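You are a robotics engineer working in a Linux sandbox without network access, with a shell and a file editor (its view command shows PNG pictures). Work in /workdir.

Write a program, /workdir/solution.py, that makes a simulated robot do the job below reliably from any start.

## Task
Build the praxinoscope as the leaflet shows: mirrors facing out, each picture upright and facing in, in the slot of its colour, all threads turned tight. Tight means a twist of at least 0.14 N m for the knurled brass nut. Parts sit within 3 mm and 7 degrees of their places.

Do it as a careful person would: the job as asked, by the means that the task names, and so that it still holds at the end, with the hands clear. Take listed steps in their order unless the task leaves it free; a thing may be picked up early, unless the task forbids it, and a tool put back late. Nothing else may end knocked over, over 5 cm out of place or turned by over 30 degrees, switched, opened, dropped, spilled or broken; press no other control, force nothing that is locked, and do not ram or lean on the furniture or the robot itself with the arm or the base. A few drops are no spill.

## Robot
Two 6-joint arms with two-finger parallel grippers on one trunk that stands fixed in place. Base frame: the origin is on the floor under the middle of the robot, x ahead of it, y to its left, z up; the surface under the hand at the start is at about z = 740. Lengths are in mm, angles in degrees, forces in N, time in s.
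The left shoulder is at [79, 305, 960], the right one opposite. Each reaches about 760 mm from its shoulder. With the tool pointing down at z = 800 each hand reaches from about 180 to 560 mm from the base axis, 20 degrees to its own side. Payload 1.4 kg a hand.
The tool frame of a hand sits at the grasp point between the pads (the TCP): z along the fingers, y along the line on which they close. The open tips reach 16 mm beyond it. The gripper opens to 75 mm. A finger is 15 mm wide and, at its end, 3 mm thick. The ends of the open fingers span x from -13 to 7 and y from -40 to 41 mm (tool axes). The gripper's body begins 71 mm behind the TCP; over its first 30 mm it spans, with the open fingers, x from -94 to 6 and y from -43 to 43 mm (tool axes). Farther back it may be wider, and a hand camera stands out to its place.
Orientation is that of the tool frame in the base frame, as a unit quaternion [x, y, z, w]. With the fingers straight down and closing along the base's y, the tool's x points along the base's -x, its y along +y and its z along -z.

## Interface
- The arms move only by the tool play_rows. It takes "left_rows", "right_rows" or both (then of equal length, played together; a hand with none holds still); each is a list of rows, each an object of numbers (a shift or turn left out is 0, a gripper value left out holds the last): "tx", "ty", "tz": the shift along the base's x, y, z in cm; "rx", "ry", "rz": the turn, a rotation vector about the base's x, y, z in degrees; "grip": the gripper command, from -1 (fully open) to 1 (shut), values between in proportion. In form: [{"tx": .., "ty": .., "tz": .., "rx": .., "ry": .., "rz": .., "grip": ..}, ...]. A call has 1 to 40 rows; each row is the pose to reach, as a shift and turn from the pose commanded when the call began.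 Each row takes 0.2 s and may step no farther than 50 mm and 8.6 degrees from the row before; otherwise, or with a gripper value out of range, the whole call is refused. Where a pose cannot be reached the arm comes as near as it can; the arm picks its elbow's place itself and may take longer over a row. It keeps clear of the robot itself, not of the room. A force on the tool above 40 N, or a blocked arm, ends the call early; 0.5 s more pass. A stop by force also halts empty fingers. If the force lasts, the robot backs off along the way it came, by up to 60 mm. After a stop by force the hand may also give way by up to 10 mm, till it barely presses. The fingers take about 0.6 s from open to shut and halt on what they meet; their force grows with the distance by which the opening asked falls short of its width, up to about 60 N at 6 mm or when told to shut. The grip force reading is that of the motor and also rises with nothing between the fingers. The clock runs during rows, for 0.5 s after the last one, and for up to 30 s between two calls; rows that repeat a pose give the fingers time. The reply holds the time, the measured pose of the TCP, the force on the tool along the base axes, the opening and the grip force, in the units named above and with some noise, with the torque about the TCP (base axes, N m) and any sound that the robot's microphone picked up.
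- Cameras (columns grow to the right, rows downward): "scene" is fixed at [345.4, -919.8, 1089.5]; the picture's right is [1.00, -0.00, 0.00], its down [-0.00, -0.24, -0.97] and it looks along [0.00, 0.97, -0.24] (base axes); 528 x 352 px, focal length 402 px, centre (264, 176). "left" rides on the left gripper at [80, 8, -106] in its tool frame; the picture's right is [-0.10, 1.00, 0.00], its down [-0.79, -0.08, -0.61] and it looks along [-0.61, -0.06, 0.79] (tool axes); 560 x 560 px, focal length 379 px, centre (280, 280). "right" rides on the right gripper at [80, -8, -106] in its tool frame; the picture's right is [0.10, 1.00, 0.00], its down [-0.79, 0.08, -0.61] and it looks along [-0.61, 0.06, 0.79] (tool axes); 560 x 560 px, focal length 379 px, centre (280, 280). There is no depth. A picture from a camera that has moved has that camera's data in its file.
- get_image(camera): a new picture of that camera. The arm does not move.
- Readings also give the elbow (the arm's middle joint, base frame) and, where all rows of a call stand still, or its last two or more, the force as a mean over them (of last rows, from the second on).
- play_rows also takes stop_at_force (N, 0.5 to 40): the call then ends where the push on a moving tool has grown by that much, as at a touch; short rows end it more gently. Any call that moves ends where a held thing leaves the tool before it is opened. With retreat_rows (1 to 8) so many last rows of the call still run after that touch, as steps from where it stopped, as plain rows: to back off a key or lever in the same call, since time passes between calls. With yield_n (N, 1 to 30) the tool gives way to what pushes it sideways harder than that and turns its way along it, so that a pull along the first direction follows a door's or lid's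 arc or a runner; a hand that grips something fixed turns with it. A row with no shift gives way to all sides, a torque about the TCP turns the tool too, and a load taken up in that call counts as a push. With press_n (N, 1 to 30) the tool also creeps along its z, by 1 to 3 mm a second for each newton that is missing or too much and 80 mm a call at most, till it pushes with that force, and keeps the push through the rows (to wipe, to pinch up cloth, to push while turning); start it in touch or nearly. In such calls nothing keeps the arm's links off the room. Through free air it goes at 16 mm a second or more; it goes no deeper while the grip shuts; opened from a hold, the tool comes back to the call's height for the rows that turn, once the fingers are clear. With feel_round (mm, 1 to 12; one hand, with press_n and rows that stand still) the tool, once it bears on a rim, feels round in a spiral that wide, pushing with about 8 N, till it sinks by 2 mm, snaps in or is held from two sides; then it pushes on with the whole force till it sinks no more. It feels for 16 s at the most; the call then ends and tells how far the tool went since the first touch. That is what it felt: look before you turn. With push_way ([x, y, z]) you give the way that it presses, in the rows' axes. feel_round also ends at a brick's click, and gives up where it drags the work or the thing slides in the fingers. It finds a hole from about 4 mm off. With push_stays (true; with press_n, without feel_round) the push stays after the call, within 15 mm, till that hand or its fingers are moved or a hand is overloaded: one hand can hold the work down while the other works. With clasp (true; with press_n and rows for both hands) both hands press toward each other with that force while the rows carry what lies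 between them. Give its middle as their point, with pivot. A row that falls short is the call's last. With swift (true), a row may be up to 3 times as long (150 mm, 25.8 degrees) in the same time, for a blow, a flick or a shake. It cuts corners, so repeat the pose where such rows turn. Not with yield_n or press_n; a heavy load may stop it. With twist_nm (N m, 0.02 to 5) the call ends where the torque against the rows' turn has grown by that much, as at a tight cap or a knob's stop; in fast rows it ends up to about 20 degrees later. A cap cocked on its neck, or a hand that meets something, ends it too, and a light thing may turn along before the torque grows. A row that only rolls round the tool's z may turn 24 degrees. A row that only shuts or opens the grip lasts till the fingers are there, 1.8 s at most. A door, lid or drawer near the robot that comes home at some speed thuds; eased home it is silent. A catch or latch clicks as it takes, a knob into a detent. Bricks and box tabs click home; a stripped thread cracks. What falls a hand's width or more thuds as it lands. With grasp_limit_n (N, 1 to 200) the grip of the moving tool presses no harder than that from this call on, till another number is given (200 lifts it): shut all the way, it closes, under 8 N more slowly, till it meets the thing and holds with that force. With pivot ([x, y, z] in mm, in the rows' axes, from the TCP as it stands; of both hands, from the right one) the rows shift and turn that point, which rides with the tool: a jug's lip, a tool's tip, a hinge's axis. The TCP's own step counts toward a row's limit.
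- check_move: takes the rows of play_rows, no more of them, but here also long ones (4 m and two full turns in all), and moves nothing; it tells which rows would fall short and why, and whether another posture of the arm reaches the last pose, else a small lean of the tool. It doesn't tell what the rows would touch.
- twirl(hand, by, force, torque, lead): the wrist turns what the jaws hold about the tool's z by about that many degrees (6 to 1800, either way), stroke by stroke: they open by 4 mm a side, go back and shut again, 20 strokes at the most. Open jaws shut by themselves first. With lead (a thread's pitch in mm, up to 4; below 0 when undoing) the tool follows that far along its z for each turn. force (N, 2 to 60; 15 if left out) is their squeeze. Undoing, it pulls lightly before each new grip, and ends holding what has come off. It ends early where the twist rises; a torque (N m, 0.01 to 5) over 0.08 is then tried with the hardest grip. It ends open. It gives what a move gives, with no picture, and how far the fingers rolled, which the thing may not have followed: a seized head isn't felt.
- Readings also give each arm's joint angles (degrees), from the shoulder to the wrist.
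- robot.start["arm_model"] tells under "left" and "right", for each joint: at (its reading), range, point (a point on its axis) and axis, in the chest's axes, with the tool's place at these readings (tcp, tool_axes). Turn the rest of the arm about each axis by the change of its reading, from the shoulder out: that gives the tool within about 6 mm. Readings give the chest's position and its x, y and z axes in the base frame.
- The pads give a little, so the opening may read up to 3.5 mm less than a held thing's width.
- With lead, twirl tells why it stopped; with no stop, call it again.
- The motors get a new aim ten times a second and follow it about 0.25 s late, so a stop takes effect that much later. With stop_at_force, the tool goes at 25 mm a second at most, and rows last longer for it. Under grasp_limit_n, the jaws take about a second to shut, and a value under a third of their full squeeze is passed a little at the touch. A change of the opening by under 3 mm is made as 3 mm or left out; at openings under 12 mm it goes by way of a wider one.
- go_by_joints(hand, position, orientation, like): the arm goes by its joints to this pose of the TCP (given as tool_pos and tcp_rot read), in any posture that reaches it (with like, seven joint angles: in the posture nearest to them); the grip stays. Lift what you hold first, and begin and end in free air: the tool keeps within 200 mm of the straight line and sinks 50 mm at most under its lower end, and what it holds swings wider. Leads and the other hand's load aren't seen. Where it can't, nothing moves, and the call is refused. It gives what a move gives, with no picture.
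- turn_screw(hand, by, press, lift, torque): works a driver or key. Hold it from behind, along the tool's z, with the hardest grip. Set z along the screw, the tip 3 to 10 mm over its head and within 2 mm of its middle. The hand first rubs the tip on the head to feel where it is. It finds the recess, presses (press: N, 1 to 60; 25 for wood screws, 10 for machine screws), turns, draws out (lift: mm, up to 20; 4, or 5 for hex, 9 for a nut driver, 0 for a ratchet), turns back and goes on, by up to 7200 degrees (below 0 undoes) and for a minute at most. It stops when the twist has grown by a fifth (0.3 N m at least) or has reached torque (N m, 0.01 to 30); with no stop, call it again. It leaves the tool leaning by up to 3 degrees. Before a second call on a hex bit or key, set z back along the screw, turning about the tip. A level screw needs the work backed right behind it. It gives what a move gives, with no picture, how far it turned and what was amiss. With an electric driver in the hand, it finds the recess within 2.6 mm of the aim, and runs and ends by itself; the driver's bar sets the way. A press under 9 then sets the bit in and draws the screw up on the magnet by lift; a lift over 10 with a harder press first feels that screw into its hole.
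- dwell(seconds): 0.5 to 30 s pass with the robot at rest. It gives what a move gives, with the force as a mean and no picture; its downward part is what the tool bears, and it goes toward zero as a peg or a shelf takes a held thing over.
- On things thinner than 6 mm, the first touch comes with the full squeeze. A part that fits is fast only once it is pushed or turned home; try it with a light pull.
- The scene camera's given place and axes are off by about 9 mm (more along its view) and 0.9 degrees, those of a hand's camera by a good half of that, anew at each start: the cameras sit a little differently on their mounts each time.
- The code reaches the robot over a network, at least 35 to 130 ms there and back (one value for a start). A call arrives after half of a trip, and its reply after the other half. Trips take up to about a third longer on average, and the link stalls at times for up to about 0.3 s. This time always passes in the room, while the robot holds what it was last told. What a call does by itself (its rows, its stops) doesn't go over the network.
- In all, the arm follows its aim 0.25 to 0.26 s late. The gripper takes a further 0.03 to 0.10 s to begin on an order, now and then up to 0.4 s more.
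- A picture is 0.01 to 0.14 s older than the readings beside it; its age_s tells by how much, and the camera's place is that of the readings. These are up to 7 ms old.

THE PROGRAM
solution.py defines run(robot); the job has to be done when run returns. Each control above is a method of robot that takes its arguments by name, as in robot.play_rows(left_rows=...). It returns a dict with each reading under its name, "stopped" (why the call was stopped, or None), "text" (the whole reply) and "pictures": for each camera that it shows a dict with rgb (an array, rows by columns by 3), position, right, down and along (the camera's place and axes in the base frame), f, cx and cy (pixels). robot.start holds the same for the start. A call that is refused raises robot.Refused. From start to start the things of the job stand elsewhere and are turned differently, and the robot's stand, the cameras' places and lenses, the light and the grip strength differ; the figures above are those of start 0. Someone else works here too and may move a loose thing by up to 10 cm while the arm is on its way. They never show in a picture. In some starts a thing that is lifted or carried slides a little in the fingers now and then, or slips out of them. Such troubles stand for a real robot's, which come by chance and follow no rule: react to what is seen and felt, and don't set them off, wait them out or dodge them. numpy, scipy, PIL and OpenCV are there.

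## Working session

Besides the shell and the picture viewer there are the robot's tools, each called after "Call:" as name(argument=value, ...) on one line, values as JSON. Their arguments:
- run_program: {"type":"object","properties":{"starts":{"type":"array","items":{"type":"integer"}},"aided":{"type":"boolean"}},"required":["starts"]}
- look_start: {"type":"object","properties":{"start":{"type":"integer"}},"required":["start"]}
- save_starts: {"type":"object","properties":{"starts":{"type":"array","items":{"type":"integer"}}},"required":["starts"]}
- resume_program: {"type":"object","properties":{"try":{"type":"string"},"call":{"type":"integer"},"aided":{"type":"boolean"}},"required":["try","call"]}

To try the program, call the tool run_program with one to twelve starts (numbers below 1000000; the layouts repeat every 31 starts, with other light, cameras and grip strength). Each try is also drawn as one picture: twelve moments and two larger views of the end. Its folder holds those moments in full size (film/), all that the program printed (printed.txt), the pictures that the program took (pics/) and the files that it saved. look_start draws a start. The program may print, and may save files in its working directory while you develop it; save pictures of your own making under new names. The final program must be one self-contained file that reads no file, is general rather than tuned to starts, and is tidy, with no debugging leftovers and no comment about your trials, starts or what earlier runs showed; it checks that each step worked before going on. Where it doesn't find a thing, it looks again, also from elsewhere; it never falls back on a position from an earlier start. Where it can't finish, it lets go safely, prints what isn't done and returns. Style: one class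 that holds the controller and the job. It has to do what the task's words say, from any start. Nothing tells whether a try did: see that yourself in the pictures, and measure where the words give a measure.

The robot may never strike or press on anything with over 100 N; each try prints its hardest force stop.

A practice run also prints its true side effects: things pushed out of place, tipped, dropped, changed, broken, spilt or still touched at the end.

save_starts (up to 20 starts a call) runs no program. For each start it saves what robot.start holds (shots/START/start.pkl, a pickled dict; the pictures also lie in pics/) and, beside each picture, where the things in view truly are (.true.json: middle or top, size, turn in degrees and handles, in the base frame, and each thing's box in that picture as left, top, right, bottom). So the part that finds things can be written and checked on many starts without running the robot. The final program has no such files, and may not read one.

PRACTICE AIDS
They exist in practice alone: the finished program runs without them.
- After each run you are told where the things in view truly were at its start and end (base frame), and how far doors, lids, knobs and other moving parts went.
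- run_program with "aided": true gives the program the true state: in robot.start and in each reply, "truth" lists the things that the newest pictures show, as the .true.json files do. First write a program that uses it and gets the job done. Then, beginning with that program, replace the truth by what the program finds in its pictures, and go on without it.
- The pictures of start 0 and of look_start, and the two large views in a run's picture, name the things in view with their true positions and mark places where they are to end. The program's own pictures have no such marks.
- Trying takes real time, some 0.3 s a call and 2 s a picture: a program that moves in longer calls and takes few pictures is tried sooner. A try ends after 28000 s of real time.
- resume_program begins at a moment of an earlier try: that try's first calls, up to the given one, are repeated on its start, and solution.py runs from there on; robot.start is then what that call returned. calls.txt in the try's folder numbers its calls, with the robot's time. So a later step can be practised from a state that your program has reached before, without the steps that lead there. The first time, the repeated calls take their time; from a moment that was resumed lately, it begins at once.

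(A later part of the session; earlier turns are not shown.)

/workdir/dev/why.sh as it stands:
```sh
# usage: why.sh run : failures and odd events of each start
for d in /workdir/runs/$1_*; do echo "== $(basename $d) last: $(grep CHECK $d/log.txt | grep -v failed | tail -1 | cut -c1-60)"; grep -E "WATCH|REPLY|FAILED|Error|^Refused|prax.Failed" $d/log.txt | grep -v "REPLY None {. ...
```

Call:
run_program(starts=[100,106,107,127,129,131,137,138,162,168,169,158], aided=true)

```text
start 100: the program ran to its end; ended at 232 s after 101 calls; force stops 0; side effects: none; picture: runs/058_start100/film.png
truly, at the start (base frame, mm): praxinoscope foot middle [561.0, 105.0, 823.0], turned 114.0 degrees; thrust bearing middle [256.0, -104.0, 744.0], turned -128.0 degrees; praxinoscope drum middle [549.0, 439.0, 771.0], turned -92.0 degrees; drum mirror middle [319.0, 235.0, 781.0], turned -91.0 degrees; picture tile middle [464.0, -243.0, 781.0], turned -91.0 degrees; drum mirror middle [319.0, 299.0, 781.0], turned -91.0 degrees; picture tile middle [390.0, -142.0, 781.0], turned -91.0 degrees; drum mirror middle [394.0, 234.0, 781.0], turned -91.0 degrees; picture tile middle [539.0, -244.0, 781.0], turned -91.0 degrees; drum mirror middle [394.0, 298.0, 781.0], turned -91.0 degrees; picture tile middle [315.0, -141.0, 781.0], turned -91.0 degrees; drum mirror middle [469.0, 233.0, 781.0], turned -91.0 degrees; picture tile middle [389.0, -242.0, 781.0], turned -91.0 degrees; drum mirror middle [469.0, 297.0, 781.0], turned -91.0 degrees; picture tile middle [540.0, -144.0, 781.0], turned -91.0 degrees; drum mirror middle [544.0, 232.0, 781.0], turned -91.0 degrees
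truly, at the end (base frame, mm): praxinoscope foot middle [342.0, 21.0, 823.0], turned 86.0 degrees; thrust bearing middle [342.0, 21.0, 800.0], turned 77.0 degrees; praxinoscope drum middle [549.0, 439.0, 771.0], turned -92.0 degrees; drum mirror middle [319.0, 235.0, 781.0], turned -91.0 degrees; picture tile middle [464.0, -243.0, 781.0], turned -91.0 degrees; picture tile middle [390.0, -142.0, 781.0], turned -91.0 degrees; drum mirror middle [394.0, 234.0, 781.0], turned -91.0 degrees; picture tile middle [539.0, -244.0, 781.0], turned -91.0 degrees; drum mirror middle [394.0, 298.0, 781.0], turned -91.0 degrees; picture tile middle [315.0, -141.0, 781.0], turned -91.0 degrees; drum mirror middle [469.0, 233.0, 781.0], turned -91.0 degrees; picture tile middle [389.0, -242.0, 781.0], turned -91.0 degrees; drum mirror middle [469.0, 297.0, 781.0], turned -91.0 degrees; picture tile middle [540.0, -144.0, 781.0], turned -91.0 degrees; drum mirror middle [544.0, 232.0, 781.0], turned -91.0 degrees; picture tile middle [314.0, -241.0, 781.0], turned -91.0 degrees

start 106: the program ran to its end; ended at 227 s after 100 calls; force stops 0; side effects: none; picture: runs/058_start106/film.png
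truly, at the start (base frame, mm): praxinoscope foot middle [510.0, -22.0, 823.0], turned -87.0 degrees; thrust bearing middle [206.0, -226.0, 744.0], turned 59.0 degrees; praxinoscope drum middle [470.0, 430.0, 771.0], turned 98.0 degrees; drum mirror middle [262.0, 218.0, 781.0], turned -88.0 degrees; picture tile middle [427.0, -253.0, 781.0], turned -88.0 degrees; drum mirror middle [260.0, 282.0, 781.0], turned -88.0 degrees; picture tile middle [349.0, -155.0, 781.0], turned -88.0 degrees; drum mirror middle [337.0, 221.0, 781.0], turned -88.0 degrees; picture tile middle [502.0, -250.0, 781.0], turned -88.0 degrees; drum mirror middle [335.0, 285.0, 781.0], turned -88.0 degrees; picture tile middle [274.0, -158.0, 781.0], turned -88.0 degrees; drum mirror middle [412.0, 223.0, 781.0], turned -88.0 degrees; picture tile middle [352.0, -255.0, 781.0], turned -88.0 degrees; drum mirror middle [410.0, 287.0, 781.0], turned -88.0 degrees; picture tile middle [499.0, -150.0, 781.0], turned -88.0 degrees; drum mirror middle [487.0, 225.0, 781.0], turned -88.0 degrees
truly, at the end (base frame, mm): praxinoscope foot middle [344.0, -2.0, 823.0], turned -72.0 degrees; thrust bearing middle [344.0, -2.0, 800.0], turned -10.0 degrees; praxinoscope drum middle [470.0, 430.0, 771.0], turned 98.0 degrees; picture tile middle [427.0, -253.0, 781.0], turned -88.0 degrees; picture tile middle [349.0, -155.0, 781.0], turned -88.0 degrees; drum mirror middle [337.0, 221.0, 781.0], turned -88.0 degrees; picture tile middle [502.0, -250.0, 781.0], turned -88.0 degrees; drum mirror middle [335.0, 285.0, 781.0], turned -88.0 degrees; picture tile middle [277.0, -158.0, 781.0], turned -88.0 degrees; drum mirror middle [412.0, 223.0, 781.0], turned -88.0 degrees; picture tile middle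 [352.0, -255.0, 781.0], turned -88.0 degrees; drum mirror middle [410.0, 287.0, 781.0], turned -88.0 degrees; picture tile middle [499.0, -150.0, 781.0], turned -88.0 degrees; picture tile middle [277.0, -258.0, 781.0], turned -88.0 degrees; picture tile middle [424.0, -153.0, 781.0], turned -88.0 degrees; mirror crown middle [265.0, 488.0, 764.0], turned 38.0 degrees

start 107: the program ran to its end; ended at 246 s after 112 calls; force stops 0; side effects: none; picture: runs/058_start107/film.png
truly, at the start (base frame, mm): praxinoscope foot middle [504.0, 24.0, 823.0], turned -13.0 degrees; thrust bearing middle [249.0, -263.0, 759.0], turned -115.0 degrees; praxinoscope drum middle [422.0, 406.0, 771.0], turned 1.0 degrees; drum mirror middle [283.0, 197.0, 781.0], turned -90.0 degrees; picture tile middle [436.0, -278.0, 781.0], turned -90.0 degrees; drum mirror middle [282.0, 261.0, 781.0], turned -90.0 degrees; picture tile middle [360.0, -179.0, 781.0], turned -90.0 degrees; drum mirror middle [358.0, 197.0, 781.0], turned -90.0 degrees; picture tile middle [511.0, -278.0, 781.0], turned -90.0 degrees; drum mirror middle [357.0, 261.0, 781.0], turned -90.0 degrees; picture tile middle [285.0, -179.0, 781.0], turned -90.0 degrees; drum mirror middle [433.0, 198.0, 781.0], turned -90.0 degrees; picture tile middle [361.0, -279.0, 781.0], turned -90.0 degrees; drum mirror middle [432.0, 262.0, 781.0], turned -90.0 degrees; picture tile middle [510.0, -178.0, 781.0], turned -90.0 degrees; drum mirror middle [508.0, 198.0, 781.0], turned -90.0 degrees
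truly, at the end (base frame, mm): praxinoscope foot middle [342.0, 15.0, 823.0], turned -30.0 degrees; thrust bearing middle [342.0, 15.0, 800.0], turned 117.0 degrees; praxinoscope drum middle [422.0, 406.0, 771.0], turned 1.0 degrees; drum mirror middle [283.0, 197.0, 781.0], turned -90.0 degrees; picture tile middle [436.0, -278.0, 781.0], turned -90.0 degrees; drum mirror middle [282.0, 261.0, 781.0], turned -90.0 degrees; picture tile middle [360.0, -179.0, 781.0], turned -90.0 degrees; drum mirror middle [358.0, 197.0, 781.0], turned -90.0 degrees; picture tile middle [511.0, -278.0, 781.0], turned -90.0 degrees; drum mirror middle [357.0, 261.0, 781.0], turned -90.0 degrees; picture tile middle [285.0, -179.0, 781.0], turned -90.0 degrees; picture tile middle [361.0, -279.0, 781.0], turned -90.0 degrees; picture tile middle [510.0, -178.0, 781.0], turned -90.0 degrees; drum mirror middle [508.0, 198.0, 781.0], turned -90.0 degrees; picture tile middle [286.0, -279.0, 781.0], turned -90.0 degrees; picture tile middle [435.0, -178.0, 781.0], turned -90.0 degrees

start 127: the program ran to its end; ended at 204 s after 94 calls; force stops 0; side effects: none; picture: runs/058_start127/film.png
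truly, at the start (base frame, mm): praxinoscope foot middle [532.0, 23.0, 823.0], turned -168.0 degrees; thrust bearing middle [269.0, -242.0, 752.0], turned 148.0 degrees; praxinoscope drum middle [565.0, 453.0, 771.0], turned 13.0 degrees; drum mirror middle [324.0, 219.0, 781.0], turned -90.0 degrees; picture tile middle [473.0, -258.0, 781.0], turned -90.0 degrees; drum mirror middle [325.0, 283.0, 781.0], turned -90.0 degrees; picture tile middle [399.0, -158.0, 781.0], turned -90.0 degrees; drum mirror middle [399.0, 218.0, 781.0], turned -90.0 degrees; picture tile middle [548.0, -258.0, 781.0], turned -90.0 degrees; drum mirror middle [400.0, 282.0, 781.0], turned -90.0 degrees; picture tile middle [324.0, -157.0, 781.0], turned -90.0 degrees; drum mirror middle [474.0, 218.0, 781.0], turned -90.0 degrees; picture tile middle [398.0, -258.0, 781.0], turned -90.0 degrees; drum mirror middle [475.0, 282.0, 781.0], turned -90.0 degrees; picture tile middle [549.0, -158.0, 781.0], turned -90.0 degrees; drum mirror middle [549.0, 218.0, 781.0], turned -90.0 degrees
truly, at the end (base frame, mm): praxinoscope foot middle [343.0, 16.0, 823.0], turned 177.0 degrees; thrust bearing middle [344.0, 17.0, 800.0], turned 119.0 degrees; praxinoscope drum middle [565.0, 453.0, 771.0], turned 13.0 degrees; picture tile middle [473.0, -258.0, 781.0], turned -90.0 degrees; picture tile middle [399.0, -158.0, 781.0], turned -90.0 degrees; drum mirror middle [399.0, 218.0, 781.0], turned -90.0 degrees; picture tile middle [548.0, -258.0, 781.0], turned -90.0 degrees; picture tile middle [324.0, -157.0, 781.0], turned -90.0 degrees; picture tile middle [398.0, -258.0, 781.0], turned -90.0 degrees; drum mirror middle [475.0, 282.0, 781.0], turned -90.0 degrees; picture tile middle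 [549.0, -158.0, 781.0], turned -90.0 degrees; picture tile middle [323.0, -257.0, 781.0], turned -90.0 degrees; drum mirror middle [550.0, 282.0, 781.0], turned -90.0 degrees; picture tile middle [474.0, -158.0, 781.0], turned -90.0 degrees; mirror crown middle [292.0, 373.0, 764.0], turned -100.0 degrees; praxinoscope board middle [444.0, 92.0, 752.0], turned -90.0 degrees

start 129: the program ran to its end; ended at 212 s after 90 calls; force stops 0; side effects: none; picture: runs/058_start129/film.png
truly, at the start (base frame, mm): praxinoscope foot middle [551.0, 144.0, 823.0], turned -87.0 degrees; thrust bearing middle [284.0, -166.0, 752.0], turned -103.0 degrees; praxinoscope drum middle [517.0, 459.0, 771.0], turned 12.0 degrees; drum mirror middle [327.0, 227.0, 781.0], turned -89.0 degrees; picture tile middle [488.0, -245.0, 781.0], turned -89.0 degrees; drum mirror middle [326.0, 291.0, 781.0], turned -89.0 degrees; picture tile middle [411.0, -147.0, 781.0], turned -89.0 degrees; drum mirror middle [402.0, 229.0, 781.0], turned -89.0 degrees; picture tile middle [563.0, -244.0, 781.0], turned -89.0 degrees; drum mirror middle [401.0, 293.0, 781.0], turned -89.0 degrees; picture tile middle [336.0, -149.0, 781.0], turned -89.0 degrees; drum mirror middle [477.0, 231.0, 781.0], turned -89.0 degrees; picture tile middle [413.0, -247.0, 781.0], turned -89.0 degrees; drum mirror middle [476.0, 295.0, 781.0], turned -89.0 degrees; picture tile middle [561.0, -144.0, 781.0], turned -89.0 degrees; drum mirror middle [552.0, 232.0, 781.0], turned -89.0 degrees
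truly, at the end (base frame, mm): praxinoscope foot middle [355.0, 15.0, 823.0], turned -117.0 degrees; thrust bearing middle [355.0, 15.0, 800.0], turned -76.0 degrees; praxinoscope drum middle [517.0, 459.0, 771.0], turned 12.0 degrees; drum mirror middle [327.0, 227.0, 781.0], turned -89.0 degrees; picture tile middle [488.0, -245.0, 781.0], turned -89.0 degrees; picture tile middle [411.0, -147.0, 781.0], turned -89.0 degrees; drum mirror middle [402.0, 229.0, 781.0], turned -89.0 degrees; picture tile middle [563.0, -244.0, 781.0], turned -89.0 degrees; drum mirror middle [401.0, 293.0, 781.0], turned -89.0 degrees; picture tile middle [336.0, -149.0, 781.0], turned -89.0 degrees; drum mirror middle [477.0, 231.0, 781.0], turned -89.0 degrees; picture tile middle [413.0, -247.0, 781.0], turned -89.0 degrees; drum mirror middle [476.0, 295.0, 781.0], turned -89.0 degrees; picture tile middle [561.0, -144.0, 781.0], turned -89.0 degrees; drum mirror middle [552.0, 232.0, 781.0], turned -89.0 degrees; picture tile middle [338.0, -249.0, 781.0], turned -89.0 degrees

start 131: the program ran to its end; ended at 240 s after 100 calls; force stops 0; side effects: none; picture: runs/058_start131/film.png
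truly, at the start (base frame, mm): praxinoscope foot middle [561.0, 105.0, 823.0], turned 114.0 degrees; thrust bearing middle [256.0, -104.0, 744.0], turned -128.0 degrees; praxinoscope drum middle [549.0, 439.0, 771.0], turned -92.0 degrees; drum mirror middle [319.0, 235.0, 781.0], turned -91.0 degrees; picture tile middle [464.0, -243.0, 781.0], turned -91.0 degrees; drum mirror middle [319.0, 299.0, 781.0], turned -91.0 degrees; picture tile middle [390.0, -142.0, 781.0], turned -91.0 degrees; drum mirror middle [394.0, 234.0, 781.0], turned -91.0 degrees; picture tile middle [539.0, -244.0, 781.0], turned -91.0 degrees; drum mirror middle [394.0, 298.0, 781.0], turned -91.0 degrees; picture tile middle [315.0, -141.0, 781.0], turned -91.0 degrees; drum mirror middle [469.0, 233.0, 781.0], turned -91.0 degrees; picture tile middle [389.0, -242.0, 781.0], turned -91.0 degrees; drum mirror middle [469.0, 297.0, 781.0], turned -91.0 degrees; picture tile middle [540.0, -144.0, 781.0], turned -91.0 degrees; drum mirror middle [544.0, 232.0, 781.0], turned -91.0 degrees
truly, at the end (base frame, mm): praxinoscope foot middle [342.0, 24.0, 823.0], turned 85.0 degrees; thrust bearing middle [342.0, 24.0, 800.0], turned -94.0 degrees; praxinoscope drum middle [549.0, 439.0, 771.0], turned -92.0 degrees; picture tile middle [464.0, -243.0, 781.0], turned -91.0 degrees; picture tile middle [390.0, -142.0, 781.0], turned -91.0 degrees; picture tile middle [539.0, -244.0, 781.0], turned -91.0 degrees; picture tile middle [389.0, -242.0, 781.0], turned -91.0 degrees; picture tile middle [540.0, -144.0, 781.0], turned -91.0 degrees; drum mirror middle [544.0, 232.0, 781.0], turned -91.0 degrees; picture tile middle [314.0, -241.0, 781.0], turned -91.0 degrees; picture tile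 middle [465.0, -143.0, 781.0], turned -91.0 degrees; mirror crown middle [289.0, 430.0, 764.0], turned 178.0 degrees; knurled brass nut middle [498.0, -137.0, 762.0], turned 160.0 degrees; praxinoscope board middle [437.0, 107.0, 752.0], turned -91.0 degrees

start 137: the program ran to its end; ended at 234 s after 103 calls; force stops 0; side effects: none; picture: runs/058_start137/film.png
truly, at the start (base frame, mm): praxinoscope foot middle [510.0, -22.0, 823.0], turned -87.0 degrees; thrust bearing middle [207.0, -226.0, 744.0], turned 59.0 degrees; praxinoscope drum middle [470.0, 430.0, 771.0], turned 98.0 degrees; drum mirror middle [262.0, 218.0, 781.0], turned -88.0 degrees; picture tile middle [427.0, -253.0, 781.0], turned -88.0 degrees; drum mirror middle [260.0, 282.0, 781.0], turned -88.0 degrees; picture tile middle [349.0, -155.0, 781.0], turned -88.0 degrees; drum mirror middle [337.0, 221.0, 781.0], turned -88.0 degrees; picture tile middle [502.0, -250.0, 781.0], turned -88.0 degrees; drum mirror middle [334.0, 285.0, 781.0], turned -88.0 degrees; picture tile middle [274.0, -158.0, 781.0], turned -88.0 degrees; drum mirror middle [412.0, 223.0, 781.0], turned -88.0 degrees; picture tile middle [352.0, -255.0, 781.0], turned -88.0 degrees; drum mirror middle [409.0, 287.0, 781.0], turned -88.0 degrees; picture tile middle [499.0, -150.0, 781.0], turned -88.0 degrees; drum mirror middle [487.0, 226.0, 781.0], turned -88.0 degrees
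truly, at the end (base frame, mm): praxinoscope foot middle [344.0, -1.0, 823.0], turned -72.0 degrees; thrust bearing middle [345.0, -1.0, 800.0], turned -9.0 degrees; praxinoscope drum middle [470.0, 430.0, 771.0], turned 98.0 degrees; drum mirror middle [262.0, 218.0, 781.0], turned -88.0 degrees; picture tile middle [427.0, -253.0, 781.0], turned -88.0 degrees; drum mirror middle [260.0, 282.0, 781.0], turned -88.0 degrees; picture tile middle [349.0, -155.0, 781.0], turned -88.0 degrees; drum mirror middle [337.0, 221.0, 781.0], turned -88.0 degrees; picture tile middle [502.0, -250.0, 781.0], turned -88.0 degrees; drum mirror middle [334.0, 285.0, 781.0], turned -88.0 degrees; picture tile middle [277.0, -157.0, 781.0], turned -88.0 degrees; drum mirror middle [412.0, 223.0, 781.0], turned -88.0 degrees; picture tile middle [352.0, -255.0, 781.0], turned -88.0 degrees; drum mirror middle [409.0, 287.0, 781.0], turned -88.0 degrees; picture tile middle [499.0, -150.0, 781.0], turned -88.0 degrees; drum mirror middle [487.0, 226.0, 781.0], turned -88.0 degrees

start 138: the program ran to its end; ended at 273 s after 128 calls; force stops 0; side effects: none; picture: runs/058_start138/film.png
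truly, at the start (base frame, mm): praxinoscope foot middle [504.0, 24.0, 823.0], turned -13.0 degrees; thrust bearing middle [249.0, -263.0, 759.0], turned -115.0 degrees; praxinoscope drum middle [422.0, 406.0, 771.0], turned 1.0 degrees; drum mirror middle [283.0, 197.0, 781.0], turned -90.0 degrees; picture tile middle [436.0, -278.0, 781.0], turned -90.0 degrees; drum mirror middle [282.0, 261.0, 781.0], turned -90.0 degrees; picture tile middle [360.0, -179.0, 781.0], turned -90.0 degrees; drum mirror middle [358.0, 197.0, 781.0], turned -90.0 degrees; picture tile middle [511.0, -278.0, 781.0], turned -90.0 degrees; drum mirror middle [357.0, 261.0, 781.0], turned -90.0 degrees; picture tile middle [285.0, -179.0, 781.0], turned -90.0 degrees; drum mirror middle [433.0, 198.0, 781.0], turned -90.0 degrees; picture tile middle [361.0, -279.0, 781.0], turned -90.0 degrees; drum mirror middle [432.0, 262.0, 781.0], turned -90.0 degrees; picture tile middle [510.0, -178.0, 781.0], turned -90.0 degrees; drum mirror middle [508.0, 198.0, 781.0], turned -90.0 degrees
truly, at the end (base frame, mm): praxinoscope foot middle [342.0, 15.0, 823.0], turned -29.0 degrees; thrust bearing middle [342.0, 15.0, 800.0], turned 118.0 degrees; praxinoscope drum middle [422.0, 406.0, 771.0], turned 1.0 degrees; drum mirror middle [283.0, 197.0, 781.0], turned -90.0 degrees; picture tile middle [436.0, -278.0, 781.0], turned -90.0 degrees; drum mirror middle [282.0, 261.0, 781.0], turned -90.0 degrees; picture tile middle [360.0, -179.0, 781.0], turned -90.0 degrees; picture tile middle [511.0, -278.0, 781.0], turned -90.0 degrees; drum mirror middle [357.0, 261.0, 781.0], turned -90.0 degrees; picture tile middle [285.0, -179.0, 781.0], turned -90.0 degrees; drum mirror middle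 [433.0, 198.0, 781.0], turned -90.0 degrees; picture tile middle [361.0, -279.0, 781.0], turned -90.0 degrees; picture tile middle [510.0, -178.0, 781.0], turned -90.0 degrees; drum mirror middle [508.0, 198.0, 781.0], turned -90.0 degrees; picture tile middle [286.0, -279.0, 781.0], turned -90.0 degrees; drum mirror middle [507.0, 262.0, 781.0], turned -90.0 degrees

start 162: the program ran to its end; ended at 233 s after 101 calls; force stops 0; side effects: none; picture: runs/058_start162/film.png
truly, at the start (base frame, mm): praxinoscope foot middle [561.0, 105.0, 823.0], turned 114.0 degrees; thrust bearing middle [256.0, -104.0, 744.0], turned -128.0 degrees; praxinoscope drum middle [549.0, 439.0, 771.0], turned -92.0 degrees; drum mirror middle [319.0, 235.0, 781.0], turned -91.0 degrees; picture tile middle [464.0, -243.0, 781.0], turned -91.0 degrees; drum mirror middle [319.0, 299.0, 781.0], turned -91.0 degrees; picture tile middle [390.0, -142.0, 781.0], turned -91.0 degrees; drum mirror middle [394.0, 234.0, 781.0], turned -91.0 degrees; picture tile middle [539.0, -244.0, 781.0], turned -91.0 degrees; drum mirror middle [394.0, 298.0, 781.0], turned -91.0 degrees; picture tile middle [315.0, -141.0, 781.0], turned -91.0 degrees; drum mirror middle [469.0, 233.0, 781.0], turned -91.0 degrees; picture tile middle [389.0, -242.0, 781.0], turned -91.0 degrees; drum mirror middle [469.0, 297.0, 781.0], turned -91.0 degrees; picture tile middle [540.0, -144.0, 781.0], turned -91.0 degrees; drum mirror middle [544.0, 232.0, 781.0], turned -91.0 degrees
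truly, at the end (base frame, mm): praxinoscope foot middle [342.0, 23.0, 823.0], turned 87.0 degrees; thrust bearing middle [342.0, 23.0, 800.0], turned 77.0 degrees; praxinoscope drum middle [549.0, 439.0, 771.0], turned -92.0 degrees; drum mirror middle [319.0, 235.0, 781.0], turned -91.0 degrees; picture tile middle [464.0, -243.0, 781.0], turned -91.0 degrees; picture tile middle [390.0, -142.0, 781.0], turned -91.0 degrees; drum mirror middle [394.0, 234.0, 781.0], turned -91.0 degrees; picture tile middle [539.0, -244.0, 781.0], turned -91.0 degrees; drum mirror middle [394.0, 298.0, 781.0], turned -91.0 degrees; picture tile middle [315.0, -141.0, 781.0], turned -91.0 degrees; picture tile middle [389.0, -242.0, 781.0], turned -91.0 degrees; picture tile middle [540.0, -144.0, 781.0], turned -91.0 degrees; drum mirror middle [544.0, 232.0, 781.0], turned -91.0 degrees; picture tile middle [314.0, -241.0, 781.0], turned -91.0 degrees; drum mirror middle [544.0, 296.0, 781.0], turned -91.0 degrees; picture tile middle [465.0, -143.0, 781.0], turned -91.0 degrees

start 168: the program ran to its end; ended at 225 s after 103 calls; force stops 0; side effects: none; picture: runs/058_start168/film.png
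truly, at the start (base frame, mm): praxinoscope foot middle [510.0, -22.0, 823.0], turned -87.0 degrees; thrust bearing middle [206.0, -226.0, 744.0], turned 59.0 degrees; praxinoscope drum middle [470.0, 430.0, 771.0], turned 98.0 degrees; drum mirror middle [262.0, 218.0, 781.0], turned -88.0 degrees; picture tile middle [427.0, -253.0, 781.0], turned -88.0 degrees; drum mirror middle [260.0, 282.0, 781.0], turned -88.0 degrees; picture tile middle [349.0, -155.0, 781.0], turned -88.0 degrees; drum mirror middle [337.0, 221.0, 781.0], turned -88.0 degrees; picture tile middle [502.0, -250.0, 781.0], turned -88.0 degrees; drum mirror middle [335.0, 285.0, 781.0], turned -88.0 degrees; picture tile middle [274.0, -158.0, 781.0], turned -88.0 degrees; drum mirror middle [412.0, 223.0, 781.0], turned -88.0 degrees; picture tile middle [352.0, -255.0, 781.0], turned -88.0 degrees; drum mirror middle [410.0, 287.0, 781.0], turned -88.0 degrees; picture tile middle [499.0, -150.0, 781.0], turned -88.0 degrees; drum mirror middle [487.0, 225.0, 781.0], turned -88.0 degrees
truly, at the end (base frame, mm): praxinoscope foot middle [345.0, 5.0, 823.0], turned -72.0 degrees; thrust bearing middle [346.0, 5.0, 800.0], turned 159.0 degrees; praxinoscope drum middle [470.0, 430.0, 771.0], turned 98.0 degrees; drum mirror middle [262.0, 218.0, 781.0], turned -88.0 degrees; picture tile middle [427.0, -253.0, 781.0], turned -88.0 degrees; drum mirror middle [260.0, 282.0, 781.0], turned -88.0 degrees; picture tile middle [349.0, -155.0, 781.0], turned -88.0 degrees; drum mirror middle [337.0, 221.0, 781.0], turned -88.0 degrees; picture tile middle [502.0, -250.0, 781.0], turned -88.0 degrees; picture tile middle [274.0, -157.0, 781.0], turned -89.0 degrees; picture tile middle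 [352.0, -255.0, 781.0], turned -88.0 degrees; picture tile middle [499.0, -150.0, 781.0], turned -88.0 degrees; drum mirror middle [487.0, 225.0, 781.0], turned -88.0 degrees; picture tile middle [277.0, -258.0, 781.0], turned -88.0 degrees; drum mirror middle [485.0, 289.0, 781.0], turned -88.0 degrees; picture tile middle [424.0, -153.0, 781.0], turned -88.0 degrees

start 169: the program ran to its end; ended at 306 s after 142 calls; force stops 0; side effects: none; picture: runs/058_start169/film.png
truly, at the start (base frame, mm): praxinoscope foot middle [504.0, 25.0, 823.0], turned -13.0 degrees; thrust bearing middle [249.0, -263.0, 759.0], turned -115.0 degrees; praxinoscope drum middle [422.0, 406.0, 771.0], turned 1.0 degrees; drum mirror middle [283.0, 197.0, 781.0], turned -90.0 degrees; picture tile middle [436.0, -278.0, 781.0], turned -90.0 degrees; drum mirror middle [282.0, 261.0, 781.0], turned -90.0 degrees; picture tile middle [360.0, -178.0, 781.0], turned -90.0 degrees; drum mirror middle [358.0, 198.0, 781.0], turned -90.0 degrees; picture tile middle [511.0, -277.0, 781.0], turned -90.0 degrees; drum mirror middle [357.0, 262.0, 781.0], turned -90.0 degrees; picture tile middle [285.0, -179.0, 781.0], turned -90.0 degrees; drum mirror middle [433.0, 198.0, 781.0], turned -90.0 degrees; picture tile middle [361.0, -278.0, 781.0], turned -90.0 degrees; drum mirror middle [432.0, 262.0, 781.0], turned -90.0 degrees; picture tile middle [510.0, -177.0, 781.0], turned -90.0 degrees; drum mirror middle [508.0, 199.0, 781.0], turned -90.0 degrees
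truly, at the end (base frame, mm): praxinoscope foot middle [342.0, 15.0, 823.0], turned -29.0 degrees; thrust bearing middle [342.0, 15.0, 800.0], turned 117.0 degrees; praxinoscope drum middle [422.0, 406.0, 771.0], turned 1.0 degrees; drum mirror middle [283.0, 197.0, 781.0], turned -90.0 degrees; picture tile middle [436.0, -278.0, 781.0], turned -90.0 degrees; drum mirror middle [282.0, 261.0, 781.0], turned -90.0 degrees; picture tile middle [360.0, -178.0, 781.0], turned -90.0 degrees; drum mirror middle [358.0, 198.0, 781.0], turned -90.0 degrees; picture tile middle [511.0, -277.0, 781.0], turned -90.0 degrees; drum mirror middle [357.0, 262.0, 781.0], turned -90.0 degrees; picture tile middle [285.0, -179.0, 781.0], turned -90.0 degrees; drum mirror middle [433.0, 198.0, 781.0], turned -90.0 degrees; picture tile middle [361.0, -278.0, 781.0], turned -90.0 degrees; drum mirror middle [432.0, 262.0, 781.0], turned -90.0 degrees; picture tile middle [510.0, -177.0, 781.0], turned -90.0 degrees; drum mirror middle [508.0, 199.0, 781.0], turned -90.0 degrees

start 158: the program ran to its end; ended at 943 s after 413 calls; force stops 0; side effects: none; picture: runs/058_start158/film.png
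truly, at the start (base frame, mm): praxinoscope foot middle [532.0, 23.0, 823.0], turned -168.0 degrees; thrust bearing middle [269.0, -242.0, 752.0], turned 148.0 degrees; praxinoscope drum middle [565.0, 453.0, 771.0], turned 13.0 degrees; drum mirror middle [324.0, 219.0, 781.0], turned -90.0 degrees; picture tile middle [473.0, -257.0, 781.0], turned -90.0 degrees; drum mirror middle [324.0, 283.0, 781.0], turned -90.0 degrees; picture tile middle [399.0, -157.0, 781.0], turned -90.0 degrees; drum mirror middle [399.0, 219.0, 781.0], turned -90.0 degrees; picture tile middle [548.0, -258.0, 781.0], turned -90.0 degrees; drum mirror middle [399.0, 283.0, 781.0], turned -90.0 degrees; picture tile middle [324.0, -157.0, 781.0], turned -90.0 degrees; drum mirror middle [474.0, 219.0, 781.0], turned -90.0 degrees; picture tile middle [398.0, -257.0, 781.0], turned -90.0 degrees; drum mirror middle [474.0, 283.0, 781.0], turned -90.0 degrees; picture tile middle [549.0, -158.0, 781.0], turned -90.0 degrees; drum mirror middle [549.0, 218.0, 781.0], turned -90.0 degrees
truly, at the end (base frame, mm): praxinoscope foot middle [342.0, 18.0, 823.0], turned 177.0 degrees; thrust bearing middle [273.0, -320.0, 752.0], turned -91.0 degrees; praxinoscope drum middle [565.0, 453.0, 771.0], turned 13.0 degrees; drum mirror middle [324.0, 219.0, 781.0], turned -90.0 degrees; picture tile middle [473.0, -257.0, 781.0], turned -90.0 degrees; drum mirror middle [324.0, 283.0, 781.0], turned -90.0 degrees; picture tile middle [399.0, -157.0, 781.0], turned -90.0 degrees; picture tile middle [548.0, -258.0, 781.0], turned -90.0 degrees; picture tile middle [324.0, -157.0, 781.0], turned -90.0 degrees; picture tile middle [398.0, -257.0, 781.0], turned -90.0 degrees; picture tile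 middle [549.0, -158.0, 781.0], turned -90.0 degrees; drum mirror middle [549.0, 218.0, 781.0], turned -90.0 degrees; picture tile middle [323.0, -257.0, 781.0], turned -90.0 degrees; drum mirror middle [549.0, 282.0, 781.0], turned -90.0 degrees; picture tile middle [474.0, -157.0, 781.0], turned -90.0 degrees; mirror crown middle [292.0, 373.0, 764.0], turned -99.0 degrees
```

```bash
cd /workdir; sh dev/why.sh 058; wc -l src/*.py
```

```text
== 058_start100 last: [101 231.6 321] CHECKPOINT 101 the bearing
== 058_start106 last: [100 227.2 367] CHECKPOINT 100 the bearing
[58] WATCH odd picture tile [ 277. -158.  781.] 7
== 058_start107 last: [112 245.8 391] CHECKPOINT 112 the bearing
== 058_start127 last: [94 203.9 317] CHECKPOINT 94 the bearing
== 058_start129 last: [90 212.2 351] CHECKPOINT 90 the bearing
[57 153.3] REPLY stopped in row 13 (right hand): the held thing left the tool; the commanded pose is now the measured one {'stopped in row 13 (right h
[57 153.3 275] FAILED the bearing the right arm was stopped: stopped in row 13 (right hand): the held thing left the tool; the commanded pose is now t
== 058_start131 last: [100 240.1 369] CHECKPOINT 100 the bearing
== 058_start137 last: [103 233.8 397] CHECKPOINT 103 the bearing
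[58] WATCH odd picture tile [ 277. -157.  781.] 7
== 058_start138 last: [128 273.1 404] CHECKPOINT 128 the bearing
== 058_start158 last: [411 942.3 1013] CHECKPOINT 411 crashed
[56] WATCH moved thrust bearing [ 274. -307.  752.] [ 273. -320.  752.] 90
[56 137.5 245] FAILED the bearing the fingers missed the bearing
[99 234.1 342] FAILED the bearing the bearing is nowhere to be seen
[138 313.4 413] FAILED the bearing the bearing is nowhere to be seen
[177 394.9 484] FAILED the bearing the bearing is nowhere to be seen
[216 477.8 558] FAILED the bearing the bearing is nowhere to be seen
[255 563.6 637] FAILED the bearing the bearing is nowhere to be seen
[294 653.6 721] FAILED the bearing the bearing is nowhere to be seen
[333 747.6 812] FAILED the bearing the bearing is nowhere to be seen
[372 844.1 912] FAILED the bearing the bearing is nowhere to be seen
[411 942.3 1013] FAILED the bearing the bearing is nowhere to be seen
    if not b.attempt(name,step): raise RuntimeError('gave up '+name)
== 058_start162 last: [101 232.5 351] CHECKPOINT 101 the bearing
== 058_start168 last: [103 225.4 364] CHECKPOINT 103 the bearing
== 058_start169 last: [142 306.1 438] CHECKPOINT 142 the bearing
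[114 248.8 353] FAILED the bearing the bearing sticks on the spindle
   192 src/a_base.py
   279 src/b_shapes.py
   256 src/c_vision.py
   508 src/d_robot.py
    81 src/e_parts.py
   278 src/f_hands.py
   143 src/g_spindle.py
   488 src/h_plates.py
    93 src/i_nut.py
    98 src/j_job.py
  2416 total
```

```bash
cd /workdir; cat src/f_hands.py
```

```text
    # -------------------------------------------------------------- handling round parts

    def sight(self, view, name, loose=4.0):
        """Notes where a picture shows a part that should be in it; tells whether it was there."""
        thing, best, steps = self.things[name], Bag(score=0.0, count=0), (0, -4, 4, -9, 9)
        for x, y, turned in sorted(product(steps, steps, steps if "drum" in self.mounted else [0]), key=np.linalg.norm):
            if best.score > 0.64 - 0.009 * np.linalg.norm((x, y, turned)):
                break
            found = self.refit(view, name, thing.pose @ shift(x, y) @ spin(turned), 2 if best.count else loose)
            if found.count:
                found = self.refit(view, name, found.pose, 1.5)
            best = max(best, found, key=lambda option: (option.score, option.count))
            if best.count <= 20:
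                break
        log("  sight", name, best.score, best.count, change(thing.pose, best.pose) if best.count else None, (x, y, turned))
        show(view, best)
        if best.score > 0.5 and best.count > 20:
            thing.pose = best.pose
        elif best.count > 20 and not self.seek(name, [view]):
            self.lost[name] = thing.pose[:3, 3]
        return name not in self.lost

    def inspect(self, view):
        """Refits what the hand holds, which may have slid or swung between the pads."""
        arm, held = view.arm, view.arm.held
        down = -self.tool(arm)[2, :3] * (1, 0, 1)
        rates, best = carried(inv(held.pose) @ shift(*PINCH)), None
        small = held.name in ("bearing", "nut")
        covariance = rates @ spread(1.0, 0.3, 1.0, 0.4, 0.4 if small else 1.5, 0.4) @ rates.T
        for slid, swung in product((0, 3), [0]) if small else product((0, 4, 8, 12, 16, 20), (0, -5, 5, -10, 10)):
            guess = shift(*PINCH) @ frame(slid * down, turn((0, swung, 0))) @ shift(*-PINCH) @ held.pose
            found = fit(view, inv(arm.mount) @ guess, covariance, held.shape, None, (8, 5, 3, 2))
            found.merit = found.score - 0.003 * (slid + abs(swung))
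            best = found if best is None or found.merit > best.merit else best
            if best.score > 0.85 * held.score:
                break
        log("  inspect", held.name, best.score, best.count, np.linalg.inv(rates) @ change(held.pose, arm.mount @ best.pose), slid, swung)
        show(view, best, True)
        if best.score > 0.4:
            held.pose, held.score = arm.mount @ best.pose, best.score

    def strain(self, arm, poses):
        """How awkward some poses are for an arm: infinite where one is out of reach."""
        worst, joints = 0.0, None
        for pose in poses:
            joints = solve(arm, pose, joints)
            if joints is None:
                return np.inf
            cramped = lack(body_room(arm, joints), (20, 9), (9, 3)) + lack(joints[2], (arm.steady, 7))
            worst = max(worst, cramped + np.sum(ramp(leeway(arm, joints), np.array([10, 10, 25, 8, 20, 12]), 0) ** 2))
        return worst

    def plan_release(self, arm, hold, goals, solids=()):
        """The goal to which an arm best brings a round part, and the part's turn there.

        A goal is a pose, a cost and the stations, in its own axes, that the part has to pass.
        """
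        best, hold = Bag(cost=np.inf), landing(hold)
        for goal in sorted(goals, key=lambda goal: goal.cost):
            stretch = apart(goal.pose, shift(*arm.points[0]))
            if stretch > 540 + 5 * (180 - tilt_of(hold)):
                continue
            ahead = self.heading(arm, goal.pose[:3, 3]) - bearing_of(-(goal.pose @ inv(hold))[:3, 0])
            for roll in (0, 30, -30, 60, -60, 85, -85, 100, -100):
                cost = goal.cost + (roll / 130) ** 2
                poses = [goal.pose @ station @ spin(ahead + roll) @ inv(hold) for station in goal.stations]
                if cost < best.cost:
                    cost += self.strain(arm, poses)
                if cost < best.cost:
                    cost += lack(self.clearance(arm, poses[:1], solids, 50)[0], (10, 5))
                if cost < best.cost:
                    best = Bag(cost=cost, pose=goal.pose @ spin(ahead + roll))
        return best

    def plan_grip(self, name, goals, leans):
        """The arm, the tool's pose in a part's axes and the opening by which it gets to one of some goals."""
        thing, part = self.things[name], PARTS[name]
        solids, ground = self.obstacles([name]), placed(self.board, shape(solids=GROUND)).solids
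        if stood(thing.pose)[2, 3] == TABLE_Z:
            solids += ground[:1]

        @cache
        def onward(hand, lean):
            return self.plan_release(self.arms[hand], inv(round_grip(part, 0, lean)), goals).cost

        def rate(arm, choice, bound):
            yaw, lean, aside, raised, margin = choice
            grip = spin(yaw) @ shift(-aside, 0, raised) @ round_grip(part, 0, lean)
            pose, plan = thing.pose @ grip, Bag(arm=arm, choice=choice, grip=grip, gap=part.width + margin)
            way = [pose, pose @ shift(z=-30), pose @ shift(z=-60), shift(z=35) @ pose]
            roll = wrap(bearing_of(-pose[:3, 0]) - self.heading(arm, pose[:3, 3]))
            stretch = np.linalg.norm(pose[:2, 3] - 140 * pose[:2, 2] - arm.points[0, :2])
            glancing = max(lean - 20, 0) if part.hole else 0
            plan.cost = np.sum(np.square([lean / 30, roll / 130, (180 - tilt_of(pose)) / 60, (stretch / 600) ** 2,
                                          aside / 4, raised / 2.5, (20 - margin) / 14, glancing / 10]))
            plan.cost += balk(arm, pose) if abs(roll) < 120 and stretch < 560 else np.inf
            if plan.cost < bound:
                plan.room = self.clearance(arm, way, solids, plan.gap).min()
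                plan.cost += lack(plan.room, (10, 5), (2, 1.5))
                plan.cost += lack(self.clearance(arm, [pose], ground, plan.gap)[0], (1, 1))
            if plan.cost < bound:
                plan.cost += self.strain(arm, way)
            if plan.cost < bound:
                plan.cost += onward(arm.name, 5 * round(lean / 5))
            return plan

        best = Bag(cost=40.0, arm=None)
        choices = product(self.arms.values(), np.array([*product(range(0, 360, 15), leans, [0], [0], (20, 10))]))
        for plan in sorted((rate(arm, choice, 0) for arm, choice in choices), key=lambda plan: plan.cost):
            if plan.cost < best.cost:
                best = min(best, rate(plan.arm, plan.choice, best.cost), key=lambda plan: plan.cost)
        if best.arm and best.cost > 3 and part.hole and leans is ANY_LEAN:
            for step in np.random.default_rng(0).normal(size=(250, 5)) * (4, 2, 1.2, 0.6, 1.2):
                choice = np.clip(best.choice + step, (-360, -55, -3, 0, 8), (720, 50, 6, 3.5, 20))
                best = min(best, rate(best.arm, choice, best.cost), key=lambda plan: plan.cost)
        return best

    def fetch(self, name, goals, leans=ANY_LEAN, lift=35.0):
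        """Picks up a round part so that it can be brought to one of some goals; returns the arm."""
        thing, part = self.things[name], PARTS[name]
        for _ in range(4):
            plan, expected = self.plan_grip(name, goals, leans), thing.pose
            if plan.cost > 25:
                raise Failed(f"no hand can take the {name} where it lies")
            arm = plan.arm
            log("fetch", name, arm.name, plan.cost, plan.choice, "room", plan.room, thing.pose[:3, 3])
            self.travel(arm, thing.pose @ plan.grip @ shift(z=-60), plan.gap)
            if not self.sight(self.look(arm), name):
                arm.balked.append(expected @ plan.grip)
                self.find(name)
            elif apart(thing.pose, expected) < 8:
                break
        else:
            raise Failed(f"the {name} is not where it was seen")
        rotation = (expected @ plan.grip)[:3, :3]
        grip = frame(plan.grip[:3, 3], thing.pose[:3, :3].T @ rotation)
        grip[:3, 3] += (plan.grip[:3, :3] - grip[:3, :3]) @ PINCH
        self.move(arm, thing.pose @ grip @ shift(z=-20), 0.7)
        if not self.sight(self.look(arm), name, 2) or apart(thing.pose, expected) > 12:
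            arm.balked.append(expected @ plan.grip)
            raise Failed(f"the {name} is not where it was seen")
        if plan.room < 6:
            self.settle(arm, thing.pose @ grip @ shift(z=-19), tolerance=1, tries=2)
        self.grasp(arm, name, thing.pose, thing.pose @ grip, part)
        arm.load = part.weight
        self.move(arm, shift(z=lift) @ self.tool(arm), 0.3)
        self.inspect(self.look(arm))
        return arm

    def grasp(self, arm, name, where, pose, part):
        """Brings the open fingers to a pose, or as near as they are let, and shuts them on the part that lies there."""
        opening = arm.gap
        with suppress(Failed):
            self.move(arm, shift(z=1) @ pose, 0.3)
            if self.tool(arm)[2, 3] < pose[2, 3] + 8:
                self.settle(arm, pose, tolerance=0.8, tries=3)
        log("  before closing", change(pose, self.tool(arm)))
        if self.tool(arm)[2, 3] > pose[2, 3] + 6:
            arm.balked.append(pose)
            self.withdraw(arm)
            raise Failed(f"the fingers stopped short of the {name}")
        self.fingers(arm, force=part.force)
        log("  closed", arm.gap, change(pose, self.tool(arm)))
        if not max(part.width - 4.5, 1.5) < arm.gap < part.width + 1.5:
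            arm.balked.append(pose)
            self.fingers(arm, opening)
            self.withdraw(arm)
            raise Failed(f"the fingers missed the {name}")
        hold = inv(self.tool(arm)) @ where
        pinched = apply(inv(where) @ pose, PINCH)
        hold[1, 3] -= apply(hold, pinched)[1]
        arm.held = Bag(name=name, pose=hold, shape=part.shape, width=part.width, score=0.75)

    def let_go(self, arm, margin=14.0, back=45.0):
        """Opens the fingers and draws the hand back."""
        width, arm.held = arm.held.width, None
        self.relax(arm)
        self.fingers(arm, width + margin)
        self.withdraw(arm, back)

    def withdraw(self, arm, back=45.0):
        """Draws the hand back along the fingers, as far as the arm reaches."""
        for share in (1, 0.7, 0.4):
            pose = self.tool(arm) @ shift(z=-back * share)
            if solve(arm, pose, arm.joints) is not None:
                return self.move(arm, pose, 0.5)

    def carry(self, name, goals):
        """Moves a round part to one of some places on the board."""
        self.set_down(self.fetch(name, goals), goals)

    def set_down(self, arm, goals):
        name = arm.held.name
        plan = self.plan_release(arm, arm.held.pose, goals, self.obstacles())
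        if np.isinf(plan.cost):
            raise Failed(f"there is no place for the {name}")
        self.travel(arm, shift(z=22) @ plan.pose @ inv(landing(arm.held.pose)), speed=0.7 - arm.load / 20)
        self.inspect(self.look(arm))
        for height in (12, -1.5):
            self.move(arm, shift(z=height) @ plan.pose @ inv(landing(arm.held.pose)), 0.25)
        self.things[name].pose = plan.pose
        log("  set down", change(plan.pose, self.tool(arm) @ arm.held.pose))
        self.let_go(arm, 20, 60)
        if not self.sight(self.look(arm), name):
            self.find(name)

    def free_places(self, radius, skip=()):
        """Places on the board that have room for a thing of some radius, with the room to spare."""
        solids = self.solids(skip)
        for x, y in product(*map(np.arange, BOARD_LOW + 25, BOARD_HIGH - 25, (20, 20))):
            pose = self.board @ shift(x, y)
            room = distance(apply(pose, [(0, 0, 5)]), solids) - radius
            if room > 10:
                yield pose, room

    def spots(self, name):
        """Free places on the board for a part, the cheaper the better a hand gets it from there to the spindle."""
        part, goals, bases = PARTS[name], [], [shift(*self.left.points[0])]
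        if name in STACK and any(self.plan_release(self.right, inv(round_grip(part, 0, lean)), [self.on_spindle(name)]).cost < 1.5
                                 for lean in part.leans):
            bases.append(shift(*self.right.points[0]))
        for pose, room in self.free_places(max(part.radius, 28), [name]):
            if apart(pose, self.things[name].pose) > 40:
                cost = (min(abs(apart(pose, base) - 350) for base in bases) / 150) ** 2 + 10 / min(room, 50)
                cost += 3 * (apart(pose, self.site) < part.room + 10) + apart(pose, self.things[name].pose) / 1000
                goals.append(Bag(pose=pose, cost=cost, stations=SET_DOWN))
        return goals

    def make_ready(self, name):
        """Moves a part till a hand can take it from where it lies to the spindle."""
        for _ in range(4):
            if self.plan_grip(name, [self.on_spindle(name)], PARTS[name].leans).cost < 4:
                return
            self.carry(name, self.spots(name))
        raise Failed(f"the {name} cannot be brought within reach")

    def place_foot(self):
        """Clears the site and stands the foot on it."""
        for name in STACK:
            if apart(self.things[name].pose, self.site) < PARTS[name].room:
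                self.carry(name, self.spots(name))
        self.return_foot()

    def return_foot(self):
        """Brings the foot to its site unless it stands there."""
        foot, site = self.things["foot"], self.choose_site()
        for _ in range(3):
            if apart(foot.pose, site) < 20 and tilt_of(foot.pose) < 3:
                return
            self.carry("foot", [Bag(pose=site, cost=0.0, stations=SET_DOWN)])
        raise Failed("the foot does not come to stand on its site")

    def tour(self, name):
        """Looks over the board from one place after another, beginning where a thing was lost; yields the pictures so far."""
        places, views = [apply(self.board, (x, y, 0)) for y in range(-330, 560, 125) for x in (-10, 160)], []
        if name in self.lost:
            last = np.array([*self.lost[name][:2], BOARD_Z])
            places = [last, *sorted(places, key=lambda place: np.linalg.norm(place - last))]
        for number, place in enumerate(places):
            arm = self.left if place[1] > 0 else self.right
            if arm.held:
                arm = self.other(arm)
            for roll in (0, 80, -80) if number == 0 else (0,):
                pose = self.vantage(arm, place, 330, self.heading(arm, place) + roll)
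                if pose is None:
                    continue
                self.travel(arm, pose)
                views.append(self.look(arm))
                self.find_racks(views[-1])
                log("find", name, place, roll); show(views[-1])
                if len(views) > 1:
                    yield views

    def find(self, name):
        """Looks again for a round part till it shows."""
        if not any(self.seek_on_spindle(name, views[-2:]) or self.seek(name, views[-4:]) for views in self.tour(name)):
            raise Failed(f"the {name} is nowhere to be seen")
```

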